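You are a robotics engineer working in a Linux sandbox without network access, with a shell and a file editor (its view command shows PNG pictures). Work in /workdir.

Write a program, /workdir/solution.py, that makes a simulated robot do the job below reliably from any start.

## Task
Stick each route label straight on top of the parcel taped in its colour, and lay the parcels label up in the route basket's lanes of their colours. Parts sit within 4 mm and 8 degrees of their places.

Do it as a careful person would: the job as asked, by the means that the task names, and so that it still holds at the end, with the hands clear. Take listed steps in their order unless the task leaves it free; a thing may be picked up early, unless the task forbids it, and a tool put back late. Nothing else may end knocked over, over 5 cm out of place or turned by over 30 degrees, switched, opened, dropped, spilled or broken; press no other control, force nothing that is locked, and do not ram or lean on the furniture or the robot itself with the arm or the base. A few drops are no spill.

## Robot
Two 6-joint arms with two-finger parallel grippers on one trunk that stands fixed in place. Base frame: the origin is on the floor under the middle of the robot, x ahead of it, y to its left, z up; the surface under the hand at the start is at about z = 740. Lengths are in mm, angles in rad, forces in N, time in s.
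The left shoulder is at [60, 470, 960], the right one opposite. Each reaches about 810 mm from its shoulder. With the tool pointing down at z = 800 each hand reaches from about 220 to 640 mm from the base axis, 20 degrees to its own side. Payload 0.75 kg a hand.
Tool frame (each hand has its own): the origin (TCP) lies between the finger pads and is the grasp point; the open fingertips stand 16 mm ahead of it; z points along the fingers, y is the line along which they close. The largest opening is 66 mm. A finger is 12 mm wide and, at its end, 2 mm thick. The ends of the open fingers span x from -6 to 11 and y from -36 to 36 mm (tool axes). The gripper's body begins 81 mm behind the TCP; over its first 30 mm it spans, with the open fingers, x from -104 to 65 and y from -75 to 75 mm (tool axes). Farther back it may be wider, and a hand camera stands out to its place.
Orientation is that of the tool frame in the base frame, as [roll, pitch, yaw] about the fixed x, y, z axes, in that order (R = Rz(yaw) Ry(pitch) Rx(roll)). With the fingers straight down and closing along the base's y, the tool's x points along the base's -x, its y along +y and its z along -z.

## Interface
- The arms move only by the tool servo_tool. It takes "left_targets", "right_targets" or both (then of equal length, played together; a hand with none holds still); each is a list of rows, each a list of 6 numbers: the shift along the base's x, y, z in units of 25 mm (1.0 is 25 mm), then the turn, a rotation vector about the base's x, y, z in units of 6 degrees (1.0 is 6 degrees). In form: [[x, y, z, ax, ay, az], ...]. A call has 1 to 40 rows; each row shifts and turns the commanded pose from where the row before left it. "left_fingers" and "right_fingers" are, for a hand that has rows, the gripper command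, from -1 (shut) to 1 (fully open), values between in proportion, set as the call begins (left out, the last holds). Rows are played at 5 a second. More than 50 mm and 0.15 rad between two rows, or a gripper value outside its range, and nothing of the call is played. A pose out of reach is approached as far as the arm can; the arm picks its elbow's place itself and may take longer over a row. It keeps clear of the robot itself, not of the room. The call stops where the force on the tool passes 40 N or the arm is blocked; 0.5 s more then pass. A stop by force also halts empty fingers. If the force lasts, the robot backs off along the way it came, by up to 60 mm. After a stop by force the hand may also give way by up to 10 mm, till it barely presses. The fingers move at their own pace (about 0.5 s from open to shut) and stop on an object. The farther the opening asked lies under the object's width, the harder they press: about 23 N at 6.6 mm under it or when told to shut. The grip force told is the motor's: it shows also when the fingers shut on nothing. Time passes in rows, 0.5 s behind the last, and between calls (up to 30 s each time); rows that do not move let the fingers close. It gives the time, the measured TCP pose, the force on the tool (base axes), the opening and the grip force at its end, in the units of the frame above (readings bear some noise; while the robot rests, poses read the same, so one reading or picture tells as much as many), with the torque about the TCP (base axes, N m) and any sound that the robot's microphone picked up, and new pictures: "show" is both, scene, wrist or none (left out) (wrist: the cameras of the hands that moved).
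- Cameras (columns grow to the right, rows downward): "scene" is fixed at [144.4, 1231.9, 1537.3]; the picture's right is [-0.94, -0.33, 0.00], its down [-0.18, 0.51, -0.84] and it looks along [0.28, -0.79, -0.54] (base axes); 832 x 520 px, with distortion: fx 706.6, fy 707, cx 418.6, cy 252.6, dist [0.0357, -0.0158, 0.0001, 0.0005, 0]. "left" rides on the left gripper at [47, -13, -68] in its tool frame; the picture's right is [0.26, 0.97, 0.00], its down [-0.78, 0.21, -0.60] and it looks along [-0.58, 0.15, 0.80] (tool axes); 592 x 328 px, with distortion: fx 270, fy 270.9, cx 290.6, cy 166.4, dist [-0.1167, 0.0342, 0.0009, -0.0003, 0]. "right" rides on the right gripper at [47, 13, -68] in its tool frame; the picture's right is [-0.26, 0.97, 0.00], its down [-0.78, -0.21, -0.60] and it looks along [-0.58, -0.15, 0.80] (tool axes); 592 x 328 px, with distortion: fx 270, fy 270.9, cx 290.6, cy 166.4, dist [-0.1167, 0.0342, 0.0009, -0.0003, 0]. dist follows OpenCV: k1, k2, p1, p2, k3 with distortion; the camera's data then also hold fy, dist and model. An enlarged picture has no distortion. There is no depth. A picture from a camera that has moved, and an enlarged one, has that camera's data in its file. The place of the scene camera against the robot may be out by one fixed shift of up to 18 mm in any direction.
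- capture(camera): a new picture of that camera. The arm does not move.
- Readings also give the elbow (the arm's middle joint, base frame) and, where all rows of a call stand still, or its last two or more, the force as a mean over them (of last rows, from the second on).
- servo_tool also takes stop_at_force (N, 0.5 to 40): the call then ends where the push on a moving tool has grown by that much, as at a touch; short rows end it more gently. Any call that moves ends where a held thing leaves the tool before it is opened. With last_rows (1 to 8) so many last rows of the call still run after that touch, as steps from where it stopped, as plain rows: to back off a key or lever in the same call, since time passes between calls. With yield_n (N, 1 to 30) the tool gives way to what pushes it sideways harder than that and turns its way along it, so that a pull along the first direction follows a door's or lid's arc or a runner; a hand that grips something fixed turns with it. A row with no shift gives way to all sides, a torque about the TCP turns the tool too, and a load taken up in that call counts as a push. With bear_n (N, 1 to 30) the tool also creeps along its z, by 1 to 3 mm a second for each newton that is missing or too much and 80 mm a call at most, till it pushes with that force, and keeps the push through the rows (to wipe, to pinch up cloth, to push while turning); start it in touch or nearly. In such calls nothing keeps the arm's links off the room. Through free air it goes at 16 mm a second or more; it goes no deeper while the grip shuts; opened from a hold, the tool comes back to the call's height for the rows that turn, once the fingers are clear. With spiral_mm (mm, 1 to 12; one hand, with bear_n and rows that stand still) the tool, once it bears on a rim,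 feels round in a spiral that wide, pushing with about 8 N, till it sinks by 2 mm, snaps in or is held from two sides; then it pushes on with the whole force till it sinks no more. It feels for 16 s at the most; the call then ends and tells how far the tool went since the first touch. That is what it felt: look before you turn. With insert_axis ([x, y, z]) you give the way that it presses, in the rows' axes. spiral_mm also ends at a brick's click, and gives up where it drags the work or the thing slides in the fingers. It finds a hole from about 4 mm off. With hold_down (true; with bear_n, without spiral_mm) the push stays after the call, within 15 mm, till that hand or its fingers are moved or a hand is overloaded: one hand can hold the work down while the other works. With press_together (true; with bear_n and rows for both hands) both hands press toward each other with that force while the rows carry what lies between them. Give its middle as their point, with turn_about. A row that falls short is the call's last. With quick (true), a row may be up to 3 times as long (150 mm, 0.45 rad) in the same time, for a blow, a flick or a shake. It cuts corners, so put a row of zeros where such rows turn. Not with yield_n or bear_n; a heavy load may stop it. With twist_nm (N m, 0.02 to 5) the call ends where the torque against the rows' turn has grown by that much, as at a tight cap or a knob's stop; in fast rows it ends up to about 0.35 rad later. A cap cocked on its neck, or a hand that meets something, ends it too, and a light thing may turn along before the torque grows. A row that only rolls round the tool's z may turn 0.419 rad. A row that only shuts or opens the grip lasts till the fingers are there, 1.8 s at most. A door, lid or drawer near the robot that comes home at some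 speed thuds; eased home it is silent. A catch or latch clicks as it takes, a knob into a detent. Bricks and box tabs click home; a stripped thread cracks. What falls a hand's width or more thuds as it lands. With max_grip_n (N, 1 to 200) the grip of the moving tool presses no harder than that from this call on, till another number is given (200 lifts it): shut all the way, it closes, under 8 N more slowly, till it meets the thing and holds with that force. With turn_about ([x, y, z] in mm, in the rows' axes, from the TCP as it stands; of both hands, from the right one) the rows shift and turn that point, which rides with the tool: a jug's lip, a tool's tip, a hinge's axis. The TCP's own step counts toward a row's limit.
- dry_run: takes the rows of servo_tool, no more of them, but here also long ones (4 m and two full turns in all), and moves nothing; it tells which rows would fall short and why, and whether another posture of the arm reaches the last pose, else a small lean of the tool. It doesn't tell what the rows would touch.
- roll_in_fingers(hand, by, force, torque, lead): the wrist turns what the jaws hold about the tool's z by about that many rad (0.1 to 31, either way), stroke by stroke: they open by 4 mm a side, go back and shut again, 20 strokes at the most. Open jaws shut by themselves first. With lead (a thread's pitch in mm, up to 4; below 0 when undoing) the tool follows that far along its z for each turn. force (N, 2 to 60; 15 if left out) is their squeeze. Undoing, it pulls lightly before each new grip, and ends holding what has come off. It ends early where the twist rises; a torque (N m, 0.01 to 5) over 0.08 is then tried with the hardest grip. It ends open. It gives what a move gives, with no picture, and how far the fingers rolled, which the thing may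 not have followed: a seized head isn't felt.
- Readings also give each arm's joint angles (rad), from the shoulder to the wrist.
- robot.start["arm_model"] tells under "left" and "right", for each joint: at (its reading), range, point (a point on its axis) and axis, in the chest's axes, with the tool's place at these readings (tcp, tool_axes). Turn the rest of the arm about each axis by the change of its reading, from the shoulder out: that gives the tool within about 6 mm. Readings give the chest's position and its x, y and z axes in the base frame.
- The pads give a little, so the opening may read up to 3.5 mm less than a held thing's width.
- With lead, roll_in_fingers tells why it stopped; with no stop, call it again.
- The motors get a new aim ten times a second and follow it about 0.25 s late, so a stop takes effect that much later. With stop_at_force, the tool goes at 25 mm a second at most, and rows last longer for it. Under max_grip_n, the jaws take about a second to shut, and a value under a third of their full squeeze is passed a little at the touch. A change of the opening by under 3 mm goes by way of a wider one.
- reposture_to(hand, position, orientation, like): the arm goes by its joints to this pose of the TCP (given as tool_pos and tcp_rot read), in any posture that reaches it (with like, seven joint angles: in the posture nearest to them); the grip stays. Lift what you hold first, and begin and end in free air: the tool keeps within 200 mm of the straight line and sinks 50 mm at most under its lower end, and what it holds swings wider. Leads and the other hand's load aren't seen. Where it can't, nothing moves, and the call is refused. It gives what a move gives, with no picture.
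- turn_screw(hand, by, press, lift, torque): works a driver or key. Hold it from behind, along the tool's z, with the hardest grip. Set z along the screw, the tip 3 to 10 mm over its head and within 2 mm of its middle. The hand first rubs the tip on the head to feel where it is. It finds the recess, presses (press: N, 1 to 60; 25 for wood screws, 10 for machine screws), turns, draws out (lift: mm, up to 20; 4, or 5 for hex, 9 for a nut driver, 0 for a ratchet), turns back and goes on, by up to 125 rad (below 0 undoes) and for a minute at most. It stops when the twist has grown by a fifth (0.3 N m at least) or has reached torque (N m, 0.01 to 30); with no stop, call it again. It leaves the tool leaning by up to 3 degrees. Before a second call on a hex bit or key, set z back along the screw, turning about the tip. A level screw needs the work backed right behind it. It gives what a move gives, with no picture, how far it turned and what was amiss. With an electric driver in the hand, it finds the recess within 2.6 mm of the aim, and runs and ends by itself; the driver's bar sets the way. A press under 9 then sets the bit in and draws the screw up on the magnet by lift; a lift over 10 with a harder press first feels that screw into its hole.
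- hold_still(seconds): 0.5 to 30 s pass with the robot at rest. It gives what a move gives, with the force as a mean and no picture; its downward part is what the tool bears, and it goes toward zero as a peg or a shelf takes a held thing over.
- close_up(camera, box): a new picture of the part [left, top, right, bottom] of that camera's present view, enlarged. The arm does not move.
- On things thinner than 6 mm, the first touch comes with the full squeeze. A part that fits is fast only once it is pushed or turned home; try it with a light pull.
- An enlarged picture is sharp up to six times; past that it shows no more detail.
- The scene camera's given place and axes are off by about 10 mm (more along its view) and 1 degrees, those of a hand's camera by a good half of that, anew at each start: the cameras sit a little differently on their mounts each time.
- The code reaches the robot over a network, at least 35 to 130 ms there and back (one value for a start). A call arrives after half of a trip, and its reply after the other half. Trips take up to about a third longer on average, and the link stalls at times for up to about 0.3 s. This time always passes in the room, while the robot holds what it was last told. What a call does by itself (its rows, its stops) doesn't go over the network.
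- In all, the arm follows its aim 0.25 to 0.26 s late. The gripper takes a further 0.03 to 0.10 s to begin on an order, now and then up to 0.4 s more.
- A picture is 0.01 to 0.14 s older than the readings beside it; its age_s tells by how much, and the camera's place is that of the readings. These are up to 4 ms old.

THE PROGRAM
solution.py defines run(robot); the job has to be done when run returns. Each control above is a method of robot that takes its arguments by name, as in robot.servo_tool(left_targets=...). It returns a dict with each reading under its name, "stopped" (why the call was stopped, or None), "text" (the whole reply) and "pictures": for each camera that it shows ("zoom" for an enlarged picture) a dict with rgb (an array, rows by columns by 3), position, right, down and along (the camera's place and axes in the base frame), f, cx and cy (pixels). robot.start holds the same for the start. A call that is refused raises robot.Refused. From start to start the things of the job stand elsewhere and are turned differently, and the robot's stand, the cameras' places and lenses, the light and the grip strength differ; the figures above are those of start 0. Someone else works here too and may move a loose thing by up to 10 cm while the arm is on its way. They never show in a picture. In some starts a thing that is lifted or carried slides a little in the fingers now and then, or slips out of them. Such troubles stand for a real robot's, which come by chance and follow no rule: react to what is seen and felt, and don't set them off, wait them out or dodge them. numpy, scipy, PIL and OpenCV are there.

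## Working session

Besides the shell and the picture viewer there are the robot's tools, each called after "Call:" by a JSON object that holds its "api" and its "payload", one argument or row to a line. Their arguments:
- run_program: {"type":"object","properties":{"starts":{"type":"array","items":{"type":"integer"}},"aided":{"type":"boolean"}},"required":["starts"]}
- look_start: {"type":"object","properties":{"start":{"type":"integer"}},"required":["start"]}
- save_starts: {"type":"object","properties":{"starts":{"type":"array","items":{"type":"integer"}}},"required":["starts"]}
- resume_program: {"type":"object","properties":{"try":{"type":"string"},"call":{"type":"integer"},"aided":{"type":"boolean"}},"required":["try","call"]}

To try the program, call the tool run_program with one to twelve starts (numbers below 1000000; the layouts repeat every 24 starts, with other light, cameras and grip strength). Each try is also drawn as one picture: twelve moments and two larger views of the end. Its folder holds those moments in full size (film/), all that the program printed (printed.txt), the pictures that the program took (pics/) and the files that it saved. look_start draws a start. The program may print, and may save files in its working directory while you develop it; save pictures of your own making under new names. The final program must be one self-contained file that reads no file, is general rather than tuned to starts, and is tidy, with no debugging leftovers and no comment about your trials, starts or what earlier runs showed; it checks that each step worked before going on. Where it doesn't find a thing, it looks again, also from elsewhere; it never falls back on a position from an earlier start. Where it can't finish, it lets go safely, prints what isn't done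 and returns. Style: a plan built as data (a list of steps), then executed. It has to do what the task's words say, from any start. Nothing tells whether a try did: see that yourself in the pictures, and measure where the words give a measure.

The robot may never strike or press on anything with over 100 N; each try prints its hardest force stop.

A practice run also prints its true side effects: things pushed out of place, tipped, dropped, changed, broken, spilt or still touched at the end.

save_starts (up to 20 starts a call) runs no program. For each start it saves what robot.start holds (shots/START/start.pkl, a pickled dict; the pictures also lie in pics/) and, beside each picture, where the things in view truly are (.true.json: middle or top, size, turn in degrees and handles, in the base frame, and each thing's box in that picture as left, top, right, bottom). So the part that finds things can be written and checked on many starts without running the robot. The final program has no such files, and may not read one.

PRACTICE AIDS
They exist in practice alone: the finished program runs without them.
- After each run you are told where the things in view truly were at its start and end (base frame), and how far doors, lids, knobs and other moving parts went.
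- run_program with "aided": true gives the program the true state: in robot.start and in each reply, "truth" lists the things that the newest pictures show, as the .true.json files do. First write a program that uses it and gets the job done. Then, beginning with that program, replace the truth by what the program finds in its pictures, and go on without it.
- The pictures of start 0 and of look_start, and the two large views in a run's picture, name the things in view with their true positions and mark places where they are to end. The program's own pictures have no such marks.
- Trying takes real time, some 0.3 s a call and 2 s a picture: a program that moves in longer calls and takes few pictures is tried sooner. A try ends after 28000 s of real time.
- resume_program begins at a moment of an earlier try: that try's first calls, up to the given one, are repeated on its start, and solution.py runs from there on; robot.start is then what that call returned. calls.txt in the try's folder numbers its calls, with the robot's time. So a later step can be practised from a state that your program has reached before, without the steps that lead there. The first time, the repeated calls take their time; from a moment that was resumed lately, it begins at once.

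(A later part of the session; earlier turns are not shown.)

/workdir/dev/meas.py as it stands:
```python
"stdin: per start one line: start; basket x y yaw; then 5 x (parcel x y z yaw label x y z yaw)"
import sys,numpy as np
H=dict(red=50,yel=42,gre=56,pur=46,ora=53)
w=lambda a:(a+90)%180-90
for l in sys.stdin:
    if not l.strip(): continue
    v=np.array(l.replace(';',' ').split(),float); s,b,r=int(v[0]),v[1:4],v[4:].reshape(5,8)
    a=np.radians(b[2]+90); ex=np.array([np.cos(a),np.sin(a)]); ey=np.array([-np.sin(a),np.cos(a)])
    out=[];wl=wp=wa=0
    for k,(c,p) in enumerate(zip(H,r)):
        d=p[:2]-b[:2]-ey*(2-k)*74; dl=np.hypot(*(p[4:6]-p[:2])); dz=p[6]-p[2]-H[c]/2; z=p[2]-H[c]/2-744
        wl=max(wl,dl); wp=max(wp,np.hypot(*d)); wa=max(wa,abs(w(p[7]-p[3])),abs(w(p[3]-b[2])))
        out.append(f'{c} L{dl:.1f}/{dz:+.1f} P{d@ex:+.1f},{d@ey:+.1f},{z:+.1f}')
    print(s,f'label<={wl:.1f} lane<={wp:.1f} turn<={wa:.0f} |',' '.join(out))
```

View /workdir/tmp/three.png

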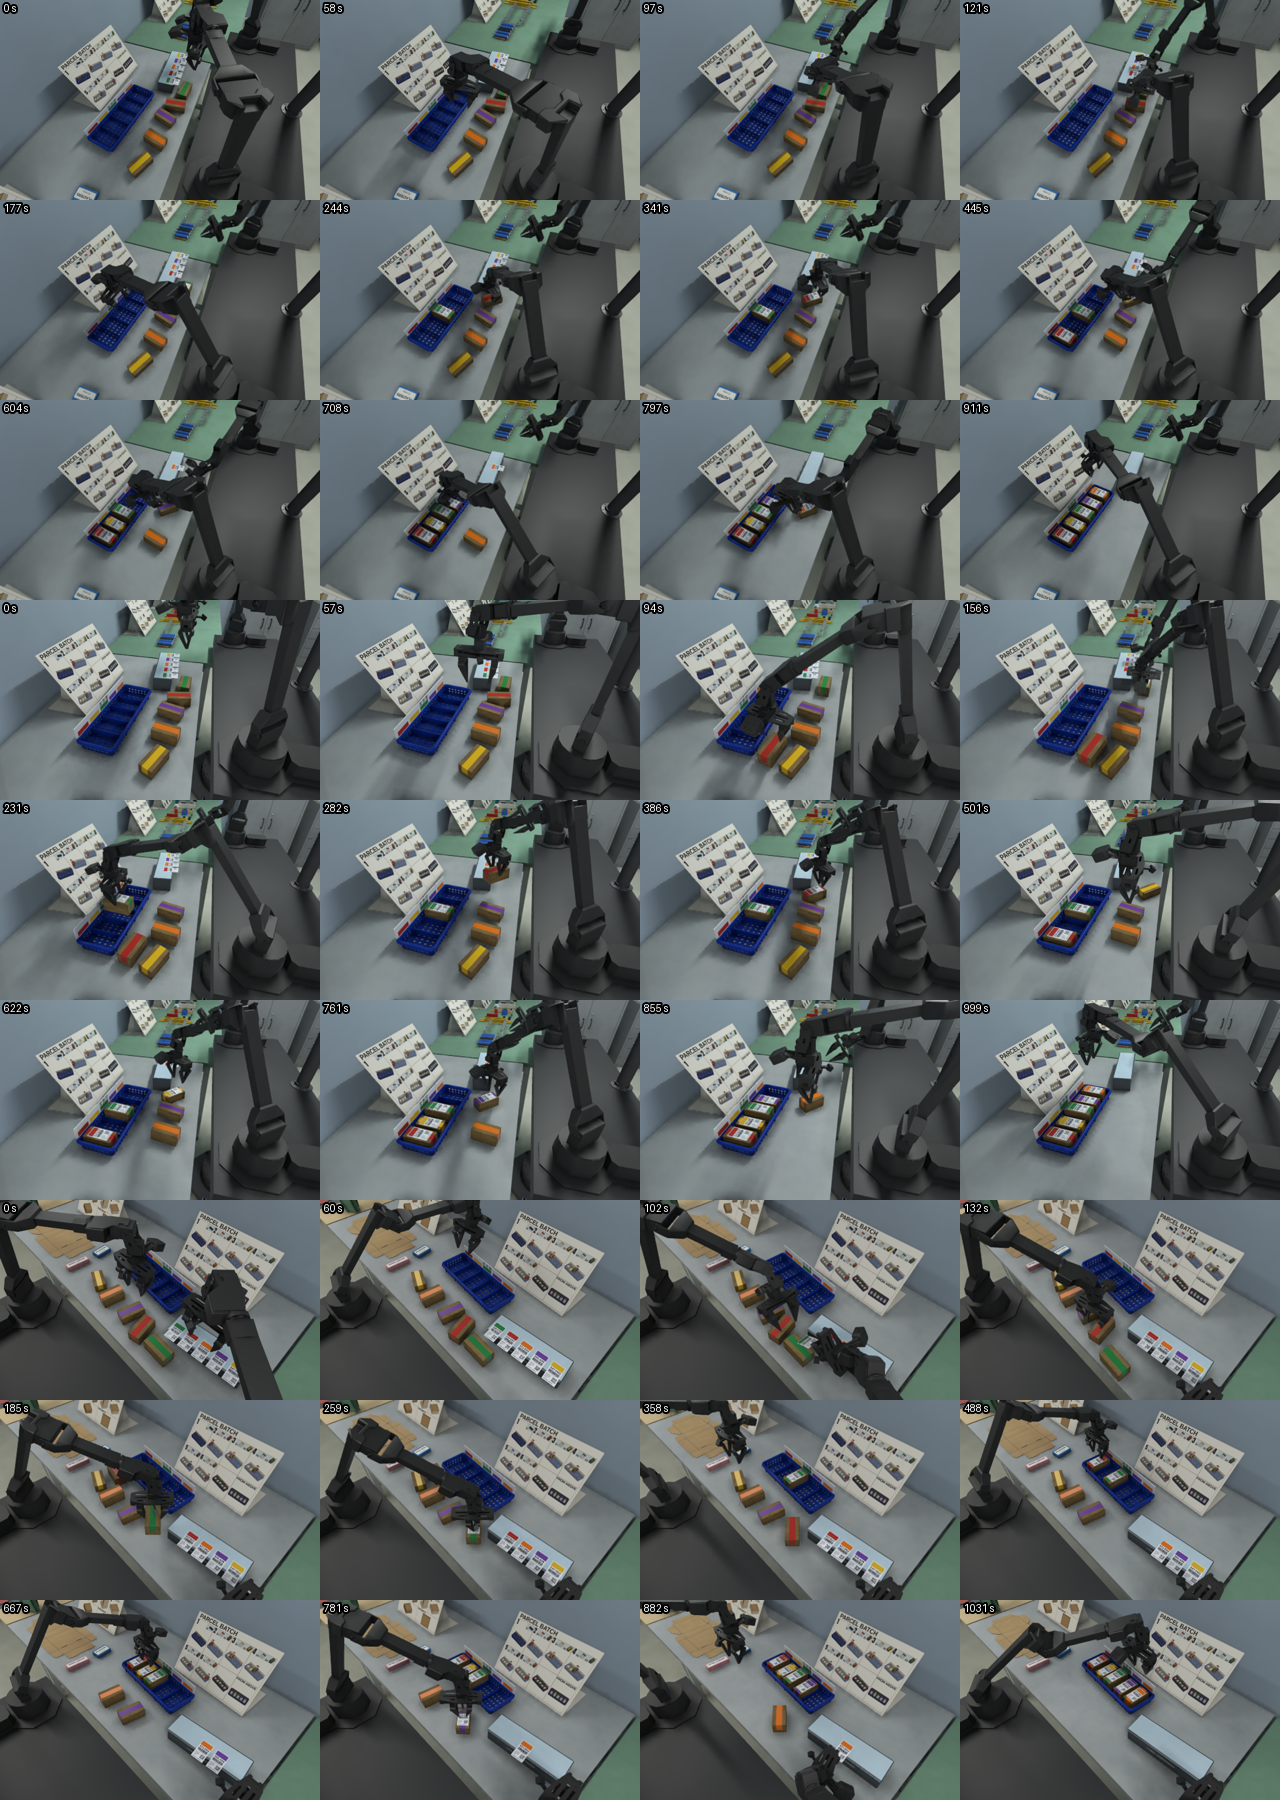

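Call:
{"api": "run_program", "payload": {
  "starts": [168,169,170,171,172,173,174,175,176,177,178,179]
}}

```text
start 168: the program ran to its end; ended at 1054 s after 728 calls; force stops 0; side effects: none; picture: runs/061_start168/film.png
truly, at the start (base frame, mm): route basket middle [578.0, 290.0, 787.0], turned -79.0 degrees; red-taped parcel middle [313.0, 69.0, 765.0], turned 88.0 degrees; red route label middle [560.0, -49.0, 815.0], turned -102.0 degrees; yellow-taped parcel middle [311.0, 530.0, 761.0], turned 43.0 degrees; yellow route label middle [522.0, -228.0, 815.0], turned -102.0 degrees; green-taped parcel middle [366.0, -174.0, 768.0], turned -104.0 degrees; green route label middle [573.0, 11.0, 815.0], turned -102.0 degrees; purple-taped parcel middle [341.0, 264.0, 763.0], turned 124.0 degrees; purple route label middle [535.0, -168.0, 815.0], turned -102.0 degrees; orange-taped parcel middle [344.0, 396.0, 766.0], turned -75.0 degrees; orange route label middle [548.0, -108.0, 815.0], turned -102.0 degrees; label dispenser middle [582.0, -115.0, 777.0], turned -102.0 degrees
truly, at the end (base frame, mm): route basket middle [578.0, 290.0, 787.0], turned -79.0 degrees; red-taped parcel middle [550.0, 437.0, 769.0], turned -79.0 degrees; red route label middle [550.0, 436.0, 794.0], turned -79.0 degrees; yellow-taped parcel middle [563.0, 363.0, 765.0], turned -79.0 degrees; yellow route label middle [563.0, 360.0, 786.0], turned -78.0 degrees; green-taped parcel middle [579.0, 290.0, 772.0], turned 101.0 degrees; green route label middle [578.0, 291.0, 800.0], turned -79.0 degrees; purple-taped parcel middle [592.0, 218.0, 767.0], turned 101.0 degrees; purple route label middle [593.0, 217.0, 790.0], turned -79.0 degrees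; orange-taped parcel middle [606.0, 145.0, 770.0], turned -79.0 degrees; orange route label middle [606.0, 143.0, 797.0], turned -79.0 degrees; leaflet middle [807.0, 213.0, 873.0], turned -90.0 degrees; label dispenser middle [583.0, -115.0, 777.0], turned -102.0 degrees; track roller middle [525.0, -535.0, 762.0], turned 90.0 degrees; track roller middle [525.0, -578.0, 762.0], turned 90.0 degrees; brake roller middle [525.0, -615.0, 762.0], turned 90.0 degrees
truly, parts that move: brown folding box left front ear turns from 90 (shut) to 0 (open) degrees: -0 at the start, -0 to -0 on the way, -0 at the end

start 169: the program ran to its end; ended at 1003 s after 716 calls; force stops 0; side effects: none; picture: runs/061_start169/film.png
truly, at the start (base frame, mm): route basket middle [527.0, 318.0, 787.0], turned -96.0 degrees; red-taped parcel middle [314.0, 186.0, 765.0], turned -110.0 degrees; red route label middle [491.0, -69.0, 815.0], turned -82.0 degrees; yellow-taped parcel middle [323.0, 559.0, 761.0], turned -48.0 degrees; yellow route label middle [518.0, -250.0, 815.0], turned -82.0 degrees; green-taped parcel middle [367.0, 1.0, 768.0], turned -130.0 degrees; green route label middle [483.0, -8.0, 815.0], turned -82.0 degrees; purple-taped parcel middle [320.0, 295.0, 763.0], turned -70.0 degrees; purple route label middle [509.0, -189.0, 815.0], turned -82.0 degrees; orange-taped parcel middle [316.0, 402.0, 766.0], turned -70.0 degrees; orange route label middle [500.0, -129.0, 815.0], turned -82.0 degrees; label dispenser middle [535.0, -124.0, 777.0], turned -82.0 degrees; track roller middle [525.0, -535.0, 762.0], turned 90.0 degrees; track roller middle [525.0, -578.0, 762.0], turned 90.0 degrees
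truly, at the end (base frame, mm): route basket middle [527.0, 318.0, 787.0], turned -96.0 degrees; red-taped parcel middle [543.0, 465.0, 769.0], turned 84.0 degrees; red route label middle [542.0, 466.0, 794.0], turned -96.0 degrees; yellow-taped parcel middle [536.0, 392.0, 765.0], turned -97.0 degrees; yellow route label middle [536.0, 392.0, 786.0], turned -96.0 degrees; green-taped parcel middle [528.0, 318.0, 772.0], turned 84.0 degrees; green route label middle [528.0, 317.0, 800.0], turned -96.0 degrees; purple-taped parcel middle [519.0, 245.0, 767.0], turned -97.0 degrees; purple route label middle [518.0, 246.0, 790.0], turned -97.0 degrees; orange-taped parcel middle [511.0, 171.0, 770.0], turned -96.0 degrees; orange route label middle [511.0, 171.0, 797.0], turned -96.0 degrees; leaflet middle [788.0, 239.0, 873.0], turned -86.0 degrees; label dispenser middle [538.0, -123.0, 777.0], turned -81.0 degrees; track roller middle [525.0, -535.0, 762.0], turned 90.0 degrees; track roller middle [525.0, -578.0, 762.0], turned 90.0 degrees; brake roller middle [525.0, -615.0, 762.0], turned 90.0 degrees
truly, parts that move: brown folding box left front ear turns from 90 (shut) to 0 (open) degrees: -0 at the start, -0 to -0 on the way, -0 at the end; brown folding box left side turns from 90 (shut) to 0 (open) degrees: -0 at the start, -0 to -0 on the way, -0 at the end; brown folding box inner wall turns from 90 (shut) to 0 (open) degrees: -0 at the start, -0 to -0 on the way, -0 at the end; brown folding box wall top turns from 90 (shut) to 0 (open) degrees: -0 at the start, -0 to -0 on the way, -0 at the end

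start 170: the program ran to its end; ended at 1030 s after 743 calls; force stops 0; side effects: none; picture: runs/061_start170/film.png
truly, at the start (base frame, mm): route basket middle [561.0, 411.0, 787.0], turned 99.0 degrees; red-taped parcel middle [320.0, 277.0, 765.0], turned -62.0 degrees; red route label middle [520.0, -29.0, 815.0], turned -97.0 degrees; yellow-taped parcel middle [350.0, 611.0, 761.0], turned -23.0 degrees; yellow route label middle [499.0, -211.0, 815.0], turned -97.0 degrees; green-taped parcel middle [358.0, 72.0, 768.0], turned 112.0 degrees; green route label middle [527.0, 32.0, 815.0], turned -97.0 degrees; purple-taped parcel middle [542.0, 134.0, 763.0], turned -83.0 degrees; purple route label middle [506.0, -150.0, 815.0], turned -97.0 degrees; orange-taped parcel middle [375.0, 434.0, 766.0], turned 85.0 degrees; orange route label middle [513.0, -90.0, 815.0], turned -97.0 degrees; label dispenser middle [548.0, -94.0, 777.0], turned -97.0 degrees
truly, at the end (base frame, mm): route basket middle [561.0, 411.0, 787.0], turned 99.0 degrees; red-taped parcel middle [584.0, 265.0, 769.0], turned 99.0 degrees; red route label middle [584.0, 265.0, 794.0], turned 99.0 degrees; yellow-taped parcel middle [575.0, 338.0, 765.0], turned 99.0 degrees; yellow route label middle [576.0, 337.0, 786.0], turned 99.0 degrees; green-taped parcel middle [561.0, 410.0, 772.0], turned -81.0 degrees; green route label middle [561.0, 410.0, 800.0], turned 99.0 degrees; purple-taped parcel middle [550.0, 483.0, 767.0], turned 99.0 degrees; purple route label middle [550.0, 484.0, 790.0], turned 99.0 degrees; orange-taped parcel middle [539.0, 558.0, 770.0], turned 99.0 degrees; orange route label middle [539.0, 557.0, 797.0], turned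 99.0 degrees; plaster box middle [505.0, 730.0, 751.0], turned 5.0 degrees; hand cream box middle [355.0, 730.0, 753.0], turned -5.0 degrees; track roller middle [525.0, -485.0, 762.0], turned 90.0 degrees; brown folding box inner wall middle [430.0, 836.0, 741.0], turned to -0.0 degrees (shut 90.0, open 0.0); label dispenser middle [549.0, -94.0, 777.0], turned -97.0 degrees
truly, parts that move: brown folding box inner wall turns from 90 (shut) to 0 (open) degrees: -0 at the start, -0 to -0 on the way, -0 at the end; brown folding box wall top turns from 90 (shut) to 0 (open) degrees: -0 at the start, -0 to -0 on the way, -0 at the end; brown folding box left front ear turns from 90 (shut) to 0 (open) degrees: -0 at the start, -0 to -0 on the way, -0 at the end; brown folding box right front ear turns from 90 (shut) to 0 (open) degrees: -0 at the start, -0 to -0 on the way, -0 at the end

start 171: the program ran to its end; ended at 894 s after 663 calls; force stops 0; side effects: none; picture: runs/061_start171/film.png
truly, at the start (base frame, mm): route basket middle [527.0, 320.0, 787.0], turned -82.0 degrees; red-taped parcel middle [344.0, 17.0, 765.0], turned -123.0 degrees; red route label middle [469.0, -34.0, 815.0], turned -87.0 degrees; yellow-taped parcel middle [336.0, 549.0, 761.0], turned 6.0 degrees; yellow route label middle [477.0, -217.0, 815.0], turned -87.0 degrees; green-taped parcel middle [367.0, -155.0, 768.0], turned -17.0 degrees; green route label middle [466.0, 27.0, 815.0], turned -87.0 degrees; purple-taped parcel middle [361.0, 333.0, 763.0], turned -168.0 degrees; purple route label middle [474.0, -156.0, 815.0], turned -87.0 degrees; orange-taped parcel middle [353.0, 196.0, 766.0], turned -150.0 degrees; orange route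 label middle [472.0, -95.0, 815.0], turned -87.0 degrees; label dispenser middle [507.0, -94.0, 777.0], turned -87.0 degrees; leaflet middle [771.0, 263.0, 873.0], turned -94.0 degrees
truly, at the end (base frame, mm): route basket middle [527.0, 320.0, 787.0], turned -82.0 degrees; red-taped parcel middle [507.0, 467.0, 769.0], turned 98.0 degrees; red route label middle [506.0, 467.0, 794.0], turned -82.0 degrees; yellow-taped parcel middle [516.0, 393.0, 765.0], turned -82.0 degrees; yellow route label middle [516.0, 392.0, 786.0], turned -82.0 degrees; green-taped parcel middle [526.0, 321.0, 772.0], turned -83.0 degrees; green route label middle [526.0, 321.0, 800.0], turned -82.0 degrees; purple-taped parcel middle [536.0, 247.0, 767.0], turned 97.0 degrees; purple route label middle [536.0, 247.0, 790.0], turned -83.0 degrees; orange-taped parcel middle [546.0, 173.0, 770.0], turned 97.0 degrees; orange route label middle [544.0, 177.0, 797.0], turned -81.0 degrees; leaflet middle [771.0, 263.0, 873.0], turned -94.0 degrees; label dispenser middle [508.0, -93.0, 777.0], turned -88.0 degrees; track roller middle [525.0, -535.0, 762.0], turned 90.0 degrees; track roller middle [525.0, -578.0, 762.0], turned 90.0 degrees; plaster box middle [505.0, 680.0, 751.0], turned 5.0 degrees
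truly, parts that move: brown folding box inner wall turns from 90 (shut) to 0 (open) degrees: -0 at the start, -0 to -0 on the way, -0 at the end; brown folding box wall top turns from 90 (shut) to 0 (open) degrees: -0 at the start, -0 to -0 on the way, -0 at the end; brown folding box front wall turns from 90 (shut) to 0 (open) degrees: -0 at the start, -0 to -0 on the way, -0 at the end; brown folding box left front ear turns from 90 (shut) to 0 (open) degrees: -0 at the start, -0 to -0 on the way, -0 at the end
The orange parcel is not done (its label is not straight on its middle).

start 172: the program ran to its end; ended at 1029 s after 745 calls; force stops 0; side effects: none; picture: runs/061_start172/film.png
truly, at the start (base frame, mm): route basket middle [559.0, 297.0, 787.0], turned 71.0 degrees; red-taped parcel middle [427.0, -5.0, 765.0], turned 95.0 degrees; red route label middle [560.0, -72.0, 815.0], turned -82.0 degrees; yellow-taped parcel middle [330.0, 439.0, 761.0], turned 143.0 degrees; yellow route label middle [585.0, -253.0, 815.0], turned -82.0 degrees; green-taped parcel middle [379.0, -200.0, 768.0], turned -84.0 degrees; green route label middle [552.0, -11.0, 815.0], turned -82.0 degrees; purple-taped parcel middle [318.0, 137.0, 763.0], turned -69.0 degrees; purple route label middle [577.0, -193.0, 815.0], turned -82.0 degrees; orange-taped parcel middle [335.0, 269.0, 766.0], turned -102.0 degrees; orange route label middle [569.0, -132.0, 815.0], turned -82.0 degrees; label dispenser middle [603.0, -128.0, 777.0], turned -82.0 degrees
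truly, at the end (base frame, mm): route basket middle [559.0, 297.0, 787.0], turned 71.0 degrees; red-taped parcel middle [511.0, 157.0, 769.0], turned 71.0 degrees; red route label middle [511.0, 158.0, 794.0], turned 70.0 degrees; yellow-taped parcel middle [536.0, 227.0, 765.0], turned -109.0 degrees; yellow route label middle [535.0, 227.0, 786.0], turned 71.0 degrees; green-taped parcel middle [560.0, 296.0, 772.0], turned 71.0 degrees; green route label middle [561.0, 296.0, 800.0], turned 71.0 degrees; purple-taped parcel middle [584.0, 365.0, 767.0], turned 71.0 degrees; purple route label middle [584.0, 364.0, 790.0], turned 71.0 degrees; orange-taped parcel middle [610.0, 437.0, 770.0], turned -109.0 degrees; orange route label middle [610.0, 437.0, 797.0], turned 71.0 degrees; leaflet middle [816.0, 98.0, 873.0], turned -91.0 degrees; plaster box middle [505.0, 580.0, 751.0], turned 5.0 degrees; label dispenser middle [606.0, -127.0, 777.0], turned -82.0 degrees; hand cream box middle [355.0, 580.0, 753.0], turned -5.0 degrees; track roller middle [525.0, -635.0, 762.0], turned 90.0 degrees
truly, parts that move: brown folding box left front ear turns from 90 (shut) to 0 (open) degrees: -0 at the start, -0 to -0 on the way, -0 at the end; brown folding box left side turns from 90 (shut) to 0 (open) degrees: -0 at the start, -0 to -0 on the way, -0 at the end; brown folding box front wall turns from 90 (shut) to 0 (open) degrees: -0 at the start, -0 to -0 on the way, -0 at the end; brown folding box inner wall turns from 90 (shut) to 0 (open) degrees: -0 at the start, -0 to -0 on the way, -0 at the end; brown folding box wall top turns from 90 (shut) to 0 (open) degrees: -0 at the start, -0 to -0 on the way, -0 at the end; brown folding box right front ear turns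 from 90 (shut) to 0 (open) degrees: -0 at the start, -0 to -0 on the way, -0 at the end

start 173: the program ran to its end; ended at 1035 s after 715 calls; force stops 0; side effects: none; picture: runs/061_start173/film.png
truly, at the start (base frame, mm): route basket middle [611.0, 295.0, 787.0], turned -93.0 degrees; red-taped parcel middle [413.0, 140.0, 765.0], turned -81.0 degrees; red route label middle [444.0, -126.0, 815.0], turned -69.0 degrees; yellow-taped parcel middle [355.0, 507.0, 761.0], turned 163.0 degrees; yellow route label middle [511.0, -296.0, 815.0], turned -69.0 degrees; green-taped parcel middle [323.0, -21.0, 768.0], turned 13.0 degrees; green route label middle [422.0, -69.0, 815.0], turned -69.0 degrees; purple-taped parcel middle [435.0, 376.0, 763.0], turned 76.0 degrees; purple route label middle [489.0, -240.0, 815.0], turned -69.0 degrees; orange-taped parcel middle [377.0, 236.0, 766.0], turned -97.0 degrees; orange route label middle [466.0, -183.0, 815.0], turned -69.0 degrees; label dispenser middle [499.0, -170.0, 777.0], turned -69.0 degrees
truly, at the end (base frame, mm): route basket middle [611.0, 295.0, 787.0], turned -93.0 degrees; red-taped parcel middle [619.0, 442.0, 769.0], turned -93.0 degrees; red route label middle [619.0, 443.0, 794.0], turned -92.0 degrees; yellow-taped parcel middle [616.0, 369.0, 765.0], turned 87.0 degrees; yellow route label middle [615.0, 369.0, 786.0], turned -92.0 degrees; green-taped parcel middle [613.0, 295.0, 772.0], turned -92.0 degrees; green route label middle [612.0, 295.0, 800.0], turned -92.0 degrees; purple-taped parcel middle [609.0, 220.0, 767.0], turned -93.0 degrees; purple route label middle [608.0, 220.0, 790.0], turned -92.0 degrees; orange-taped parcel middle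 [603.0, 148.0, 770.0], turned 87.0 degrees; orange route label middle [602.0, 148.0, 797.0], turned -92.0 degrees; leaflet middle [824.0, 152.0, 873.0], turned -91.0 degrees; label dispenser middle [501.0, -169.0, 777.0], turned -69.0 degrees; plaster box middle [555.0, 630.0, 751.0], turned 5.0 degrees; track roller middle [575.0, -585.0, 762.0], turned 90.0 degrees; hand cream box middle [405.0, 630.0, 753.0], turned -5.0 degrees
truly, parts that move: brown folding box inner wall turns from 90 (shut) to 0 (open) degrees: -0 at the start, -0 to -0 on the way, -0 at the end; brown folding box left front ear turns from 90 (shut) to 0 (open) degrees: -0 at the start, -0 to -0 on the way, -0 at the end; brown folding box wall top turns from 90 (shut) to 0 (open) degrees: -0 at the start, -0 to -0 on the way, -0 at the end

start 174: the program ran to its end; ended at 964 s after 677 calls; force stops 0; side effects: none; picture: runs/061_start174/film.png
truly, at the start (base frame, mm): route basket middle [506.0, 315.0, 787.0], turned -94.0 degrees; red-taped parcel middle [340.0, 108.0, 765.0], turned -167.0 degrees; red route label middle [540.0, -55.0, 815.0], turned -107.0 degrees; yellow-taped parcel middle [332.0, 514.0, 761.0], turned -164.0 degrees; yellow route label middle [486.0, -230.0, 815.0], turned -107.0 degrees; green-taped parcel middle [386.0, -28.0, 768.0], turned -32.0 degrees; green route label middle [558.0, 3.0, 815.0], turned -107.0 degrees; purple-taped parcel middle [317.0, 234.0, 763.0], turned -120.0 degrees; purple route label middle [504.0, -172.0, 815.0], turned -107.0 degrees; orange-taped parcel middle [324.0, 378.0, 766.0], turned 71.0 degrees; orange route label middle [522.0, -114.0, 815.0], turned -107.0 degrees; label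 dispenser middle [556.0, -124.0, 777.0], turned -107.0 degrees
truly, at the end (base frame, mm): route basket middle [506.0, 315.0, 787.0], turned -94.0 degrees; red-taped parcel middle [514.0, 462.0, 769.0], turned 87.0 degrees; red route label middle [514.0, 463.0, 794.0], turned -92.0 degrees; yellow-taped parcel middle [510.0, 390.0, 765.0], turned 86.0 degrees; yellow route label middle [512.0, 391.0, 786.0], turned -93.0 degrees; green-taped parcel middle [507.0, 315.0, 772.0], turned -93.0 degrees; green route label middle [507.0, 315.0, 800.0], turned -94.0 degrees; purple-taped parcel middle [501.0, 241.0, 767.0], turned 86.0 degrees; purple route label middle [501.0, 242.0, 790.0], turned -93.0 degrees; orange-taped parcel middle [497.0, 168.0, 770.0], turned -93.0 degrees; orange route label middle [495.0, 167.0, 797.0], turned -93.0 degrees; leaflet middle [781.0, 264.0, 873.0], turned -89.0 degrees; label dispenser middle [556.0, -124.0, 777.0], turned -107.0 degrees; track roller middle [525.0, -535.0, 762.0], turned 90.0 degrees; track roller middle [525.0, -578.0, 762.0], turned 90.0 degrees; brake roller middle [525.0, -615.0, 762.0], turned 90.0 degrees
truly, parts that move: brown folding box inner wall turns from 90 (shut) to 0 (open) degrees: -0 at the start, -0 to -0 on the way, -0 at the end; brown folding box wall top turns from 90 (shut) to 0 (open) degrees: -0 at the start, -0 to -0 on the way, -0 at the end; brown folding box left front ear turns from 90 (shut) to 0 (open) degrees: -0 at the start, -0 to -0 on the way, -0 at the end

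start 175: the program ran to its end; ended at 913 s after 664 calls; force stops 0; side effects: none; picture: runs/061_start175/film.png
truly, at the start (base frame, mm): route basket middle [559.0, 351.0, 787.0], turned -87.0 degrees; red-taped parcel middle [373.0, 199.0, 765.0], turned -81.0 degrees; red route label middle [507.0, -50.0, 815.0], turned -94.0 degrees; yellow-taped parcel middle [346.0, 433.0, 761.0], turned -93.0 degrees; yellow route label middle [494.0, -232.0, 815.0], turned -94.0 degrees; green-taped parcel middle [374.0, -55.0, 768.0], turned -119.0 degrees; green route label middle [511.0, 11.0, 815.0], turned -94.0 degrees; purple-taped parcel middle [391.0, 315.0, 763.0], turned -73.0 degrees; purple route label middle [499.0, -172.0, 815.0], turned -94.0 degrees; orange-taped parcel middle [349.0, 85.0, 766.0], turned 91.0 degrees; orange route label middle [503.0, -111.0, 815.0], turned -94.0 degrees; label dispenser middle [538.0, -113.0, 777.0], turned -94.0 degrees; leaflet middle [787.0, 258.0, 873.0], turned -93.0 degrees
truly, at the end (base frame, mm): route basket middle [559.0, 351.0, 787.0], turned -87.0 degrees; red-taped parcel middle [551.0, 499.0, 769.0], turned -87.0 degrees; red route label middle [551.0, 499.0, 794.0], turned -87.0 degrees; yellow-taped parcel middle [556.0, 425.0, 765.0], turned 93.0 degrees; yellow route label middle [556.0, 425.0, 786.0], turned -86.0 degrees; green-taped parcel middle [559.0, 351.0, 772.0], turned 93.0 degrees; green route label middle [560.0, 350.0, 800.0], turned -87.0 degrees; purple-taped parcel middle [564.0, 277.0, 767.0], turned -88.0 degrees; purple route label middle [564.0, 278.0, 790.0], turned -88.0 degrees; orange-taped parcel middle [567.0, 204.0, 770.0], turned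 93.0 degrees; orange route label middle [566.0, 204.0, 797.0], turned -87.0 degrees; leaflet middle [787.0, 258.0, 873.0], turned -93.0 degrees; label dispenser middle [540.0, -113.0, 777.0], turned -94.0 degrees; track roller middle [525.0, -535.0, 762.0], turned 90.0 degrees; track roller middle [525.0, -578.0, 762.0], turned 90.0 degrees; brake roller middle [525.0, -615.0, 762.0], turned 90.0 degrees
truly, parts that move: brown folding box inner wall turns from 90 (shut) to 0 (open) degrees: -0 at the start, -0 to -0 on the way, -0 at the end; brown folding box right front ear turns from 90 (shut) to 0 (open) degrees: -0 at the start, -0 to -0 on the way, -0 at the end

start 176: the program ran to its end; ended at 920 s after 677 calls; force stops 0; side effects: none; picture: runs/061_start176/film.png
truly, at the start (base frame, mm): route basket middle [571.0, 201.0, 787.0], turned -95.0 degrees; red-taped parcel middle [392.0, 76.0, 765.0], turned -72.0 degrees; red route label middle [538.0, -163.0, 815.0], turned -92.0 degrees; yellow-taped parcel middle [407.0, 449.0, 761.0], turned 22.0 degrees; yellow route label middle [533.0, -346.0, 815.0], turned -92.0 degrees; green-taped parcel middle [427.0, -85.0, 768.0], turned -9.0 degrees; green route label middle [540.0, -102.0, 815.0], turned -92.0 degrees; purple-taped parcel middle [397.0, 182.0, 763.0], turned -89.0 degrees; purple route label middle [534.0, -285.0, 815.0], turned -92.0 degrees; orange-taped parcel middle [324.0, 268.0, 766.0], turned -93.0 degrees; orange route label middle [536.0, -224.0, 815.0], turned -92.0 degrees; label dispenser middle [571.0, -225.0, 777.0], turned -92.0 degrees
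truly, at the end (base frame, mm): route basket middle [571.0, 201.0, 787.0], turned -95.0 degrees; red-taped parcel middle [584.0, 349.0, 769.0], turned -95.0 degrees; red route label middle [584.0, 348.0, 794.0], turned -95.0 degrees; yellow-taped parcel middle [577.0, 275.0, 765.0], turned -95.0 degrees; yellow route label middle [577.0, 276.0, 786.0], turned -95.0 degrees; green-taped parcel middle [572.0, 201.0, 772.0], turned -95.0 degrees; green route label middle [571.0, 200.0, 800.0], turned -95.0 degrees; purple-taped parcel middle [565.0, 128.0, 767.0], turned -95.0 degrees; purple route label middle [564.0, 129.0, 790.0], turned -95.0 degrees; orange-taped parcel middle [558.0, 52.0, 770.0], turned -95.0 degrees; orange route label middle [557.0, 52.0, 797.0], turned -95.0 degrees; leaflet middle [800.0, 36.0, 873.0], turned -89.0 degrees; label dispenser middle [572.0, -225.0, 777.0], turned -92.0 degrees; plaster box middle [505.0, 580.0, 751.0], turned 5.0 degrees; track roller middle [525.0, -635.0, 762.0], turned 90.0 degrees
truly, parts that move: brown folding box left side turns from 90 (shut) to 0 (open) degrees: -0 at the start, -0 to -0 on the way, -0 at the end; brown folding box left back ear turns from 90 (shut) to 0 (open) degrees: 0 at the start, 0 to 0 on the way, 0 at the end; brown folding box left front ear turns from 90 (shut) to 0 (open) degrees: -0 at the start, -0 to -0 on the way, -0 at the end; brown folding box inner wall turns from 90 (shut) to 0 (open) degrees: -0 at the start, -0 to -0 on the way, -0 at the end; brown folding box wall top turns from 90 (shut) to 0 (open) degrees: -0 at the start, -0 to -0 on the way, -0 at the end; brown folding box front wall turns from 90 (shut) to 0 (open) degrees: -0 at the start, -0 to -0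 on the way, -0 at the end

start 177: the program ran to its end; ended at 1047 s after 716 calls; force stops 0; side effects: none; picture: runs/061_start177/film.png
truly, at the start (base frame, mm): route basket middle [608.0, 366.0, 787.0], turned -107.0 degrees; red-taped parcel middle [383.0, -20.0, 765.0], turned 3.0 degrees; red route label middle [517.0, -18.0, 815.0], turned -107.0 degrees; yellow-taped parcel middle [425.0, 573.0, 761.0], turned -6.0 degrees; yellow route label middle [463.0, -192.0, 815.0], turned -107.0 degrees; green-taped parcel middle [346.0, 166.0, 768.0], turned 31.0 degrees; green route label middle [535.0, 41.0, 815.0], turned -107.0 degrees; purple-taped parcel middle [420.0, 306.0, 763.0], turned 11.0 degrees; purple route label middle [481.0, -134.0, 815.0], turned -107.0 degrees; orange-taped parcel middle [387.0, 431.0, 766.0], turned -107.0 degrees; orange route label middle [499.0, -76.0, 815.0], turned -107.0 degrees; label dispenser middle [532.0, -86.0, 777.0], turned -107.0 degrees
truly, at the end (base frame, mm): route basket middle [608.0, 366.0, 787.0], turned -107.0 degrees; red-taped parcel middle [650.0, 509.0, 769.0], turned -107.0 degrees; red route label middle [649.0, 509.0, 794.0], turned -106.0 degrees; yellow-taped parcel middle [628.0, 437.0, 765.0], turned -106.0 degrees; yellow route label middle [628.0, 437.0, 786.0], turned -106.0 degrees; green-taped parcel middle [607.0, 365.0, 772.0], turned -107.0 degrees; green route label middle [606.0, 367.0, 800.0], turned -106.0 degrees; purple-taped parcel middle [586.0, 296.0, 767.0], turned -107.0 degrees; purple route label middle [586.0, 296.0, 790.0], turned -106.0 degrees; orange-taped parcel middle [565.0, 225.0, 770.0], turned 74.0 degrees; orange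 route label middle [564.0, 224.0, 797.0], turned -106.0 degrees; leaflet middle [869.0, 250.0, 873.0], turned -90.0 degrees; label dispenser middle [533.0, -86.0, 777.0], turned -107.0 degrees; track roller middle [575.0, -485.0, 762.0], turned 90.0 degrees; track roller middle [575.0, -528.0, 762.0], turned 90.0 degrees; brake roller middle [575.0, -565.0, 762.0], turned 90.0 degrees
truly, parts that move: brown folding box inner wall turns from 90 (shut) to 0 (open) degrees: -0 at the start, -0 to -0 on the way, -0 at the end; brown folding box wall top turns from 90 (shut) to 0 (open) degrees: -0 at the start, -0 to -0 on the way, -0 at the end; brown folding box front wall turns from 90 (shut) to 0 (open) degrees: -0 at the start, -0 to -0 on the way, -0 at the end

start 178: the program ran to its end; ended at 1031 s after 753 calls; force stops 0; side effects: none; picture: runs/061_start178/film.png
truly, at the start (base frame, mm): route basket middle [550.0, 348.0, 787.0], turned 82.0 degrees; red-taped parcel middle [318.0, -60.0, 765.0], turned -84.0 degrees; red route label middle [558.0, -23.0, 815.0], turned -100.0 degrees; yellow-taped parcel middle [354.0, 481.0, 761.0], turned -56.0 degrees; yellow route label middle [527.0, -203.0, 815.0], turned -100.0 degrees; green-taped parcel middle [335.0, 53.0, 768.0], turned -174.0 degrees; green route label middle [569.0, 37.0, 815.0], turned -100.0 degrees; purple-taped parcel middle [341.0, 185.0, 763.0], turned -10.0 degrees; purple route label middle [537.0, -143.0, 815.0], turned -100.0 degrees; orange-taped parcel middle [315.0, 304.0, 766.0], turned -91.0 degrees; orange route label middle [548.0, -83.0, 815.0], turned -100.0 degrees; label dispenser middle [582.0, -89.0, 777.0], turned -100.0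 degrees
truly, at the end (base frame, mm): route basket middle [550.0, 348.0, 787.0], turned 82.0 degrees; red-taped parcel middle [531.0, 203.0, 769.0], turned -98.0 degrees; red route label middle [531.0, 204.0, 794.0], turned 82.0 degrees; yellow-taped parcel middle [541.0, 275.0, 765.0], turned 82.0 degrees; yellow route label middle [542.0, 274.0, 786.0], turned 81.0 degrees; green-taped parcel middle [550.0, 351.0, 772.0], turned -98.0 degrees; green route label middle [551.0, 351.0, 800.0], turned 82.0 degrees; purple-taped parcel middle [561.0, 422.0, 767.0], turned 82.0 degrees; purple route label middle [561.0, 422.0, 790.0], turned 82.0 degrees; orange-taped parcel middle [572.0, 496.0, 770.0], turned -98.0 degrees; orange route label middle [571.0, 496.0, 797.0], turned 83.0 degrees; leaflet middle [801.0, 179.0, 873.0], turned -87.0 degrees; track roller middle [525.0, -485.0, 762.0], turned 90.0 degrees; track roller middle [525.0, -528.0, 762.0], turned 90.0 degrees; label dispenser middle [583.0, -89.0, 777.0], turned -100.0 degrees; roller rest middle [525.0, -568.0, 746.0], turned -90.0 degrees
truly, parts that move: brown folding box left side turns from 90 (shut) to 0 (open) degrees: -0 at the start, -0 to -0 on the way, -0 at the end; brown folding box left front ear turns from 90 (shut) to 0 (open) degrees: -0 at the start, -0 to -0 on the way, -0 at the end; brown folding box inner wall turns from 90 (shut) to 0 (open) degrees: -0 at the start, -0 to -0 on the way, -0 at the end; brown folding box wall top turns from 90 (shut) to 0 (open) degrees: -0 at the start, -0 to -0 on the way, -0 at the end

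start 179: the program ran to its end; ended at 1116 s after 831 calls; force stops 0; side effects: none; picture: runs/061_start179/film.png
truly, at the start (base frame, mm): route basket middle [573.0, 210.0, 787.0], turned 92.0 degrees; red-taped parcel middle [387.0, -98.0, 765.0], turned 92.0 degrees; red route label middle [567.0, -123.0, 815.0], turned -73.0 degrees; yellow-taped parcel middle [362.0, 463.0, 761.0], turned -41.0 degrees; yellow route label middle [620.0, -298.0, 815.0], turned -73.0 degrees; green-taped parcel middle [393.0, 28.0, 768.0], turned 84.0 degrees; green route label middle [550.0, -65.0, 815.0], turned -73.0 degrees; purple-taped parcel middle [404.0, 190.0, 763.0], turned -90.0 degrees; purple route label middle [602.0, -240.0, 815.0], turned -73.0 degrees; orange-taped parcel middle [356.0, 284.0, 766.0], turned -74.0 degrees; orange route label middle [585.0, -181.0, 815.0], turned -73.0 degrees; label dispenser middle [618.0, -171.0, 777.0], turned -73.0 degrees; track roller middle [575.0, -585.0, 762.0], turned 90.0 degrees
truly, at the end (base frame, mm): route basket middle [573.0, 210.0, 787.0], turned 92.0 degrees; red-taped parcel middle [579.0, 61.0, 769.0], turned 92.0 degrees; red route label middle [579.0, 62.0, 794.0], turned 91.0 degrees; yellow-taped parcel middle [576.0, 136.0, 765.0], turned 91.0 degrees; yellow route label middle [577.0, 137.0, 786.0], turned 91.0 degrees; green-taped parcel middle [575.0, 211.0, 772.0], turned 92.0 degrees; green route label middle [576.0, 211.0, 801.0], turned 92.0 degrees; purple-taped parcel middle [571.0, 283.0, 767.0], turned -88.0 degrees; purple route label middle [572.0, 284.0, 790.0], turned 92.0 degrees; orange-taped parcel middle [571.0, 358.0, 770.0], turned 92.0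 degrees; orange route label middle [571.0, 358.0, 797.0], turned 91.0 degrees; label dispenser middle [622.0, -170.0, 777.0], turned -74.0 degrees; leaflet middle [851.0, 85.0, 873.0], turned -86.0 degrees; track roller middle [575.0, -585.0, 762.0], turned 90.0 degrees; track roller middle [575.0, -628.0, 762.0], turned 90.0 degrees
truly, parts that move: brown folding box inner wall turns from 90 (shut) to 0 (open) degrees: -0 at the start, -0 to -0 on the way, -0 at the end; brown folding box wall top turns from 90 (shut) to 0 (open) degrees: -0 at the start, -0 to -0 on the way, -0 at the end; brown folding box left front ear turns from 90 (shut) to 0 (open) degrees: -0 at the start, -0 to -0 on the way, -0 at the end
```

```bash
cd /workdir && python3 dev/meas.py <<E
168; 578 290 -79; 550 437 769 -79 550 436 794 -79; 563 363 765 -79 563 360 786 -78; 579 290 772 101 578 291 800 -79; 592 218 767 101 593 217 790 -79; 606 145 770 -79 606 143 797 -79
169; 527 318 -96; 543 465 769 84 542 466 794 -96; 536 392 765 -97 536 392 786 -96; 528 318 772 84 528 317 800 -96; 519 245 767 -97 518 246 790 -97; 511 171 770 -96 511 171 797 -96
170; 561 411 99; 584 265 769 99 584 265 794 99; 575 338 765 99 576 337 786 99; 561 410 772 -81 561 410 800 99; 550 483 767 99 550 484 790 99; 539 558 770 99 539 557 797 99
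171; 527 320 -82; 507 467 769 98 506 467 794 -82; 516 393 765 -82 516 392 786 -82; 526 321 772 -83 526 321 800 -82; 536 247 767 97 536 247 790 -83; 546 173 770 97 544 177 797 -81
172; 559 297 71; 511 157 769 71 511 158 794 70; 536 227 765 -109 535 227 786 71; 560 296 772 71 561 296 800 71; 584 365 767 71 584 364 790 71; 610 437 770 -109 610 437 797 71
173; 611 295 -93; 619 442 769 -93 619 443 794 -92; 616 369 765 87 615 369 786 -92; 613 295 772 -92 612 295 800 -92; 609 220 767 -93 608 220 790 -92; 603 148 770 87 602 148 797 -92
174; 506 315 -94; 514 462 769 87 514 463 794 -92; 510 390 765 86 512 391 786 -93; 507 315 772 -93 507 315 800 -94; 501 241 767 86 501 242 790 -93; 497 168 770 -93 495 167 797 -93
175; 559 351 -87; 551 499 769 -87 551 499 794 -87; 556 425 765 93 556 425 786 -86; 559 351 772 93 560 350 800 -87; 564 277 767 -88 564 278 790 -88; 567 204 770 93 566 204 797 -87
176; 571 201 -95; 584 349 769 -95 584 348 794 -95; 577 275 765 -95 577 276 786 -95; 572 201 772 -95 571 200 800 -95; 565 128 767 -95 564 129 790 -95; 558 52 770 -95 557 52 797 -95
177; 608 366 -107; 650 509 769 -107 649 509 794 -106; 628 437 765 -106 628 437 786 -106; 607 365 772 -107 606 367 800 -106; 586 296 767 -107 586 296 790 -106; 565 225 770 74 564 224 797 -106
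178; 550 348 82; 531 203 769 -98 531 204 794 82; 541 275 765 82 542 274 786 81; 550 351 772 -98 551 351 800 82; 561 422 767 82 561 422 790 82; 572 496 770 -98 571 496 797 83
179; 573 210 92; 579 61 769 92 579 62 794 91; 576 136 765 91 577 137 786 91; 575 211 772 92 576 211 801 92; 571 283 767 -88 572 284 790 92; 571 358 770 92 571 358 797 91
E
wc -c runs/061_start*/printed.txt; ls runs/061_start171/pics | wc -l; cat dev/pr.py | head -60; cat dev/m.py
```

```text
168 label<=3.0 lane<=1.7 turn<=1 | red L1.0/+0.0 P+0.6,+1.6,+0.0 yel L3.0/+0.0 P-0.8,+0.5,+0.0 gre L1.4/+0.0 P+1.0,-0.2,+0.0 pur L1.4/+0.0 P+0.0,+0.7,+0.0 ora L2.0/+0.5 P-0.2,+0.3,-0.5
169 label<=1.4 lane<=1.3 turn<=1 | red L1.4/+0.0 P+0.5,-0.1,+0.0 yel L0.0/+0.0 P+1.2,+0.5,+0.0 gre L1.0/+0.0 P+1.0,+0.1,+0.0 pur L1.4/+0.0 P-0.3,+0.6,+0.0 ora L0.0/+0.5 P-0.5,+0.1,-0.5
170 label<=1.4 lane<=2.4 turn<=0 | red L0.0/+0.0 P+0.1,-0.2,+0.0 yel L1.4/+0.0 P-2.4,+0.3,+0.0 gre L0.0/+0.0 P+0.2,+1.0,+0.0 pur L1.0/+0.0 P-0.4,+1.2,+0.0 ora L1.0/+0.5 P-1.3,-0.6,-0.5
171 label<=4.5 lane<=1.7 turn<=2 | red L1.0/+0.0 P+0.7,+0.4,+0.0 yel L1.0/+0.0 P-0.7,-0.2,+0.0 gre L0.0/+0.0 P-0.9,+1.1,+0.0 pur L0.0/+0.0 P-1.2,+0.5,+0.0 ora L4.5/+0.5 P-1.6,-0.2,-0.5
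172 label<=1.0 lane<=2.8 turn<=1 | red L1.0/+0.0 P-0.2,-0.0,+0.0 yel L1.0/+0.0 P-1.0,-0.3,+0.0 gre L1.0/+0.0 P-1.3,+0.6,+0.0 pur L1.0/+0.0 P-1.5,+1.6,+0.0 ora L0.0/+0.5 P-2.6,-1.0,-0.5
173 label<=1.0 lane<=2.2 turn<=1 | red L1.0/+0.0 P+0.3,-0.8,+0.0 yel L1.0/+0.0 P+1.1,+0.2,+0.0 gre L1.0/+0.0 P+2.0,+0.1,+0.0 pur L1.0/+0.0 P+1.9,-1.0,+0.0 ora L1.0/+0.5 P-0.3,+0.8,-0.5
174 label<=2.2 lane<=2.4 turn<=1 | red L1.0/+0.0 P-2.3,-0.8,+0.0 yel L2.2/+0.0 P-1.2,+1.1,+0.0 gre L0.0/+0.0 P+1.0,+0.1,+0.0 pur L1.0/+0.0 P+0.2,-0.2,+0.0 ora L2.2/+0.5 P+1.3,+0.7,-0.5
175 label<=1.4 lane<=1.1 turn<=1 | red L0.0/+0.0 P-0.2,+0.2,+0.0 yel L0.0/+0.0 P+0.9,+0.1,+0.0 gre L1.4/+0.0 P+0.0,+0.0,+0.0 pur L1.0/+0.0 P+1.1,-0.2,+0.0 ora L1.0/+0.5 P+0.3,+0.8,-0.5
176 label<=1.4 lane<=1.6 turn<=0 | red L1.0/+0.0 P+0.1,+0.6,+0.0 yel L1.0/+0.0 P-0.5,+0.2,+0.0 gre L1.4/+0.0 P+1.0,+0.1,+0.0 pur L1.4/+0.0 P+0.4,+0.8,+0.0 ora L1.0/+0.5 P+0.0,-1.6,-0.5
177 label<=2.2 lane<=1.9 turn<=1 | red L1.0/+0.0 P-1.6,+1.0,+0.0 yel L0.0/+0.0 P-1.6,-0.3,+0.0 gre L2.2/+0.0 P-0.7,-1.2,+0.0 pur L0.0/+0.0 P-0.6,+0.6,+0.0 ora L1.4/+0.5 P+0.1,+0.6,-0.5
178 label<=1.4 lane<=3.0 turn<=1 | red L1.0/+0.0 P-1.4,-1.8,+0.0 yel L1.4/+0.0 P-1.2,-0.5,+0.0 gre L1.0/+0.0 P+0.4,-3.0,+0.0 pur L0.0/+0.0 P-0.6,-0.8,+0.0 ora L1.0/+0.5 P-1.2,-1.6,-0.5
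179 label<=1.4 lane<=3.2 turn<=1 | red L1.0/+0.0 P-0.8,+1.1,+0.0 yel L1.4/+0.0 P-0.4,+0.1,+0.0 gre L1.0/+1.0 P-2.0,-0.9,+0.0 pur L1.4/+0.0 P-0.5,+1.0,+0.0 ora L0.0/+0.5 P-3.2,+0.0,-0.5
 0 runs/061_start168/printed.txt
 0 runs/061_start169/printed.txt
 0 runs/061_start170/printed.txt
73 runs/061_start171/printed.txt
 0 runs/061_start172/printed.txt
 0 runs/061_start173/printed.txt
 0 runs/061_start174/printed.txt
 0 runs/061_start175/printed.txt
 0 runs/061_start176/printed.txt
 0 runs/061_start177/printed.txt
 0 runs/061_start178/printed.txt
 0 runs/061_start179/printed.txt
73 total
356
"partial replay of a clean run from its pictures alone"
exec(open('/workdir/dev/rp.py').read())
class Fake:
    Refused=KeyError
    def __init__(s,run,n):
        s.dir=f'/workdir/runs/{run}/pics'; s.start=start(n); s.pic=None
    def load(s,name):
        d=json.load(open(f'{s.dir}/{name}.json')); d['rgb']=cv2.imread(f'{s.dir}/{name}.png')[...,::-1].copy(); s.pic=d; return d
    def capture(s,camera): return {'pictures':{camera:s.pic}}
    def close_up(s,camera,box): return {'pictures':{'zoom':s.pic}}
def setup(run,n):
    r=Fake(run,n); job=Job(r); job.reading=dict(r.start)
    job.mounts={h.name:inverse(h.read)@View(r.start['pictures'][h.name]).pose for h in job.hands}
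    return job
def at(job,name,width=65.9):
    d=job.robot.load(name); h=name.split('_')[1]
    if h in('left','right'):
        T=View(d).pose@inverse(job.mounts[h])
        job.reading[h+'_tool_pos']=T[:3,3]; job.reading[h+'_tcp_rot']=Rotation.from_matrix(T[:3,:3]).as_euler('xyz'); job.reading[h+'_width']=width
        getattr(job,h).carry()
"montage: m.py out cols scale files..."
import sys
from PIL import Image,ImageDraw
out,cols,w=sys.argv[1],int(sys.argv[2]),int(sys.argv[3]); fs=sys.argv[4:]
ims=[Image.open(f).convert('RGB') for f in fs]
ims=[m.resize((w,int(m.height*w/m.width)),Image.LANCZOS) for m in ims]
h=max(m.height for m in ims); rows=(len(ims)+cols-1)//cols
W=Image.new('RGB',(cols*w,rows*h))
for i,(m,f) in enumerate(zip(ims,fs)):
    ImageDraw.Draw(m).text((3,3),f.split('/')[-1],fill=(255,255,0)); W.paste(m,((i%cols)*w,(i//cols)*h))
W.save('/workdir/tmp/'+out+'.png')
```

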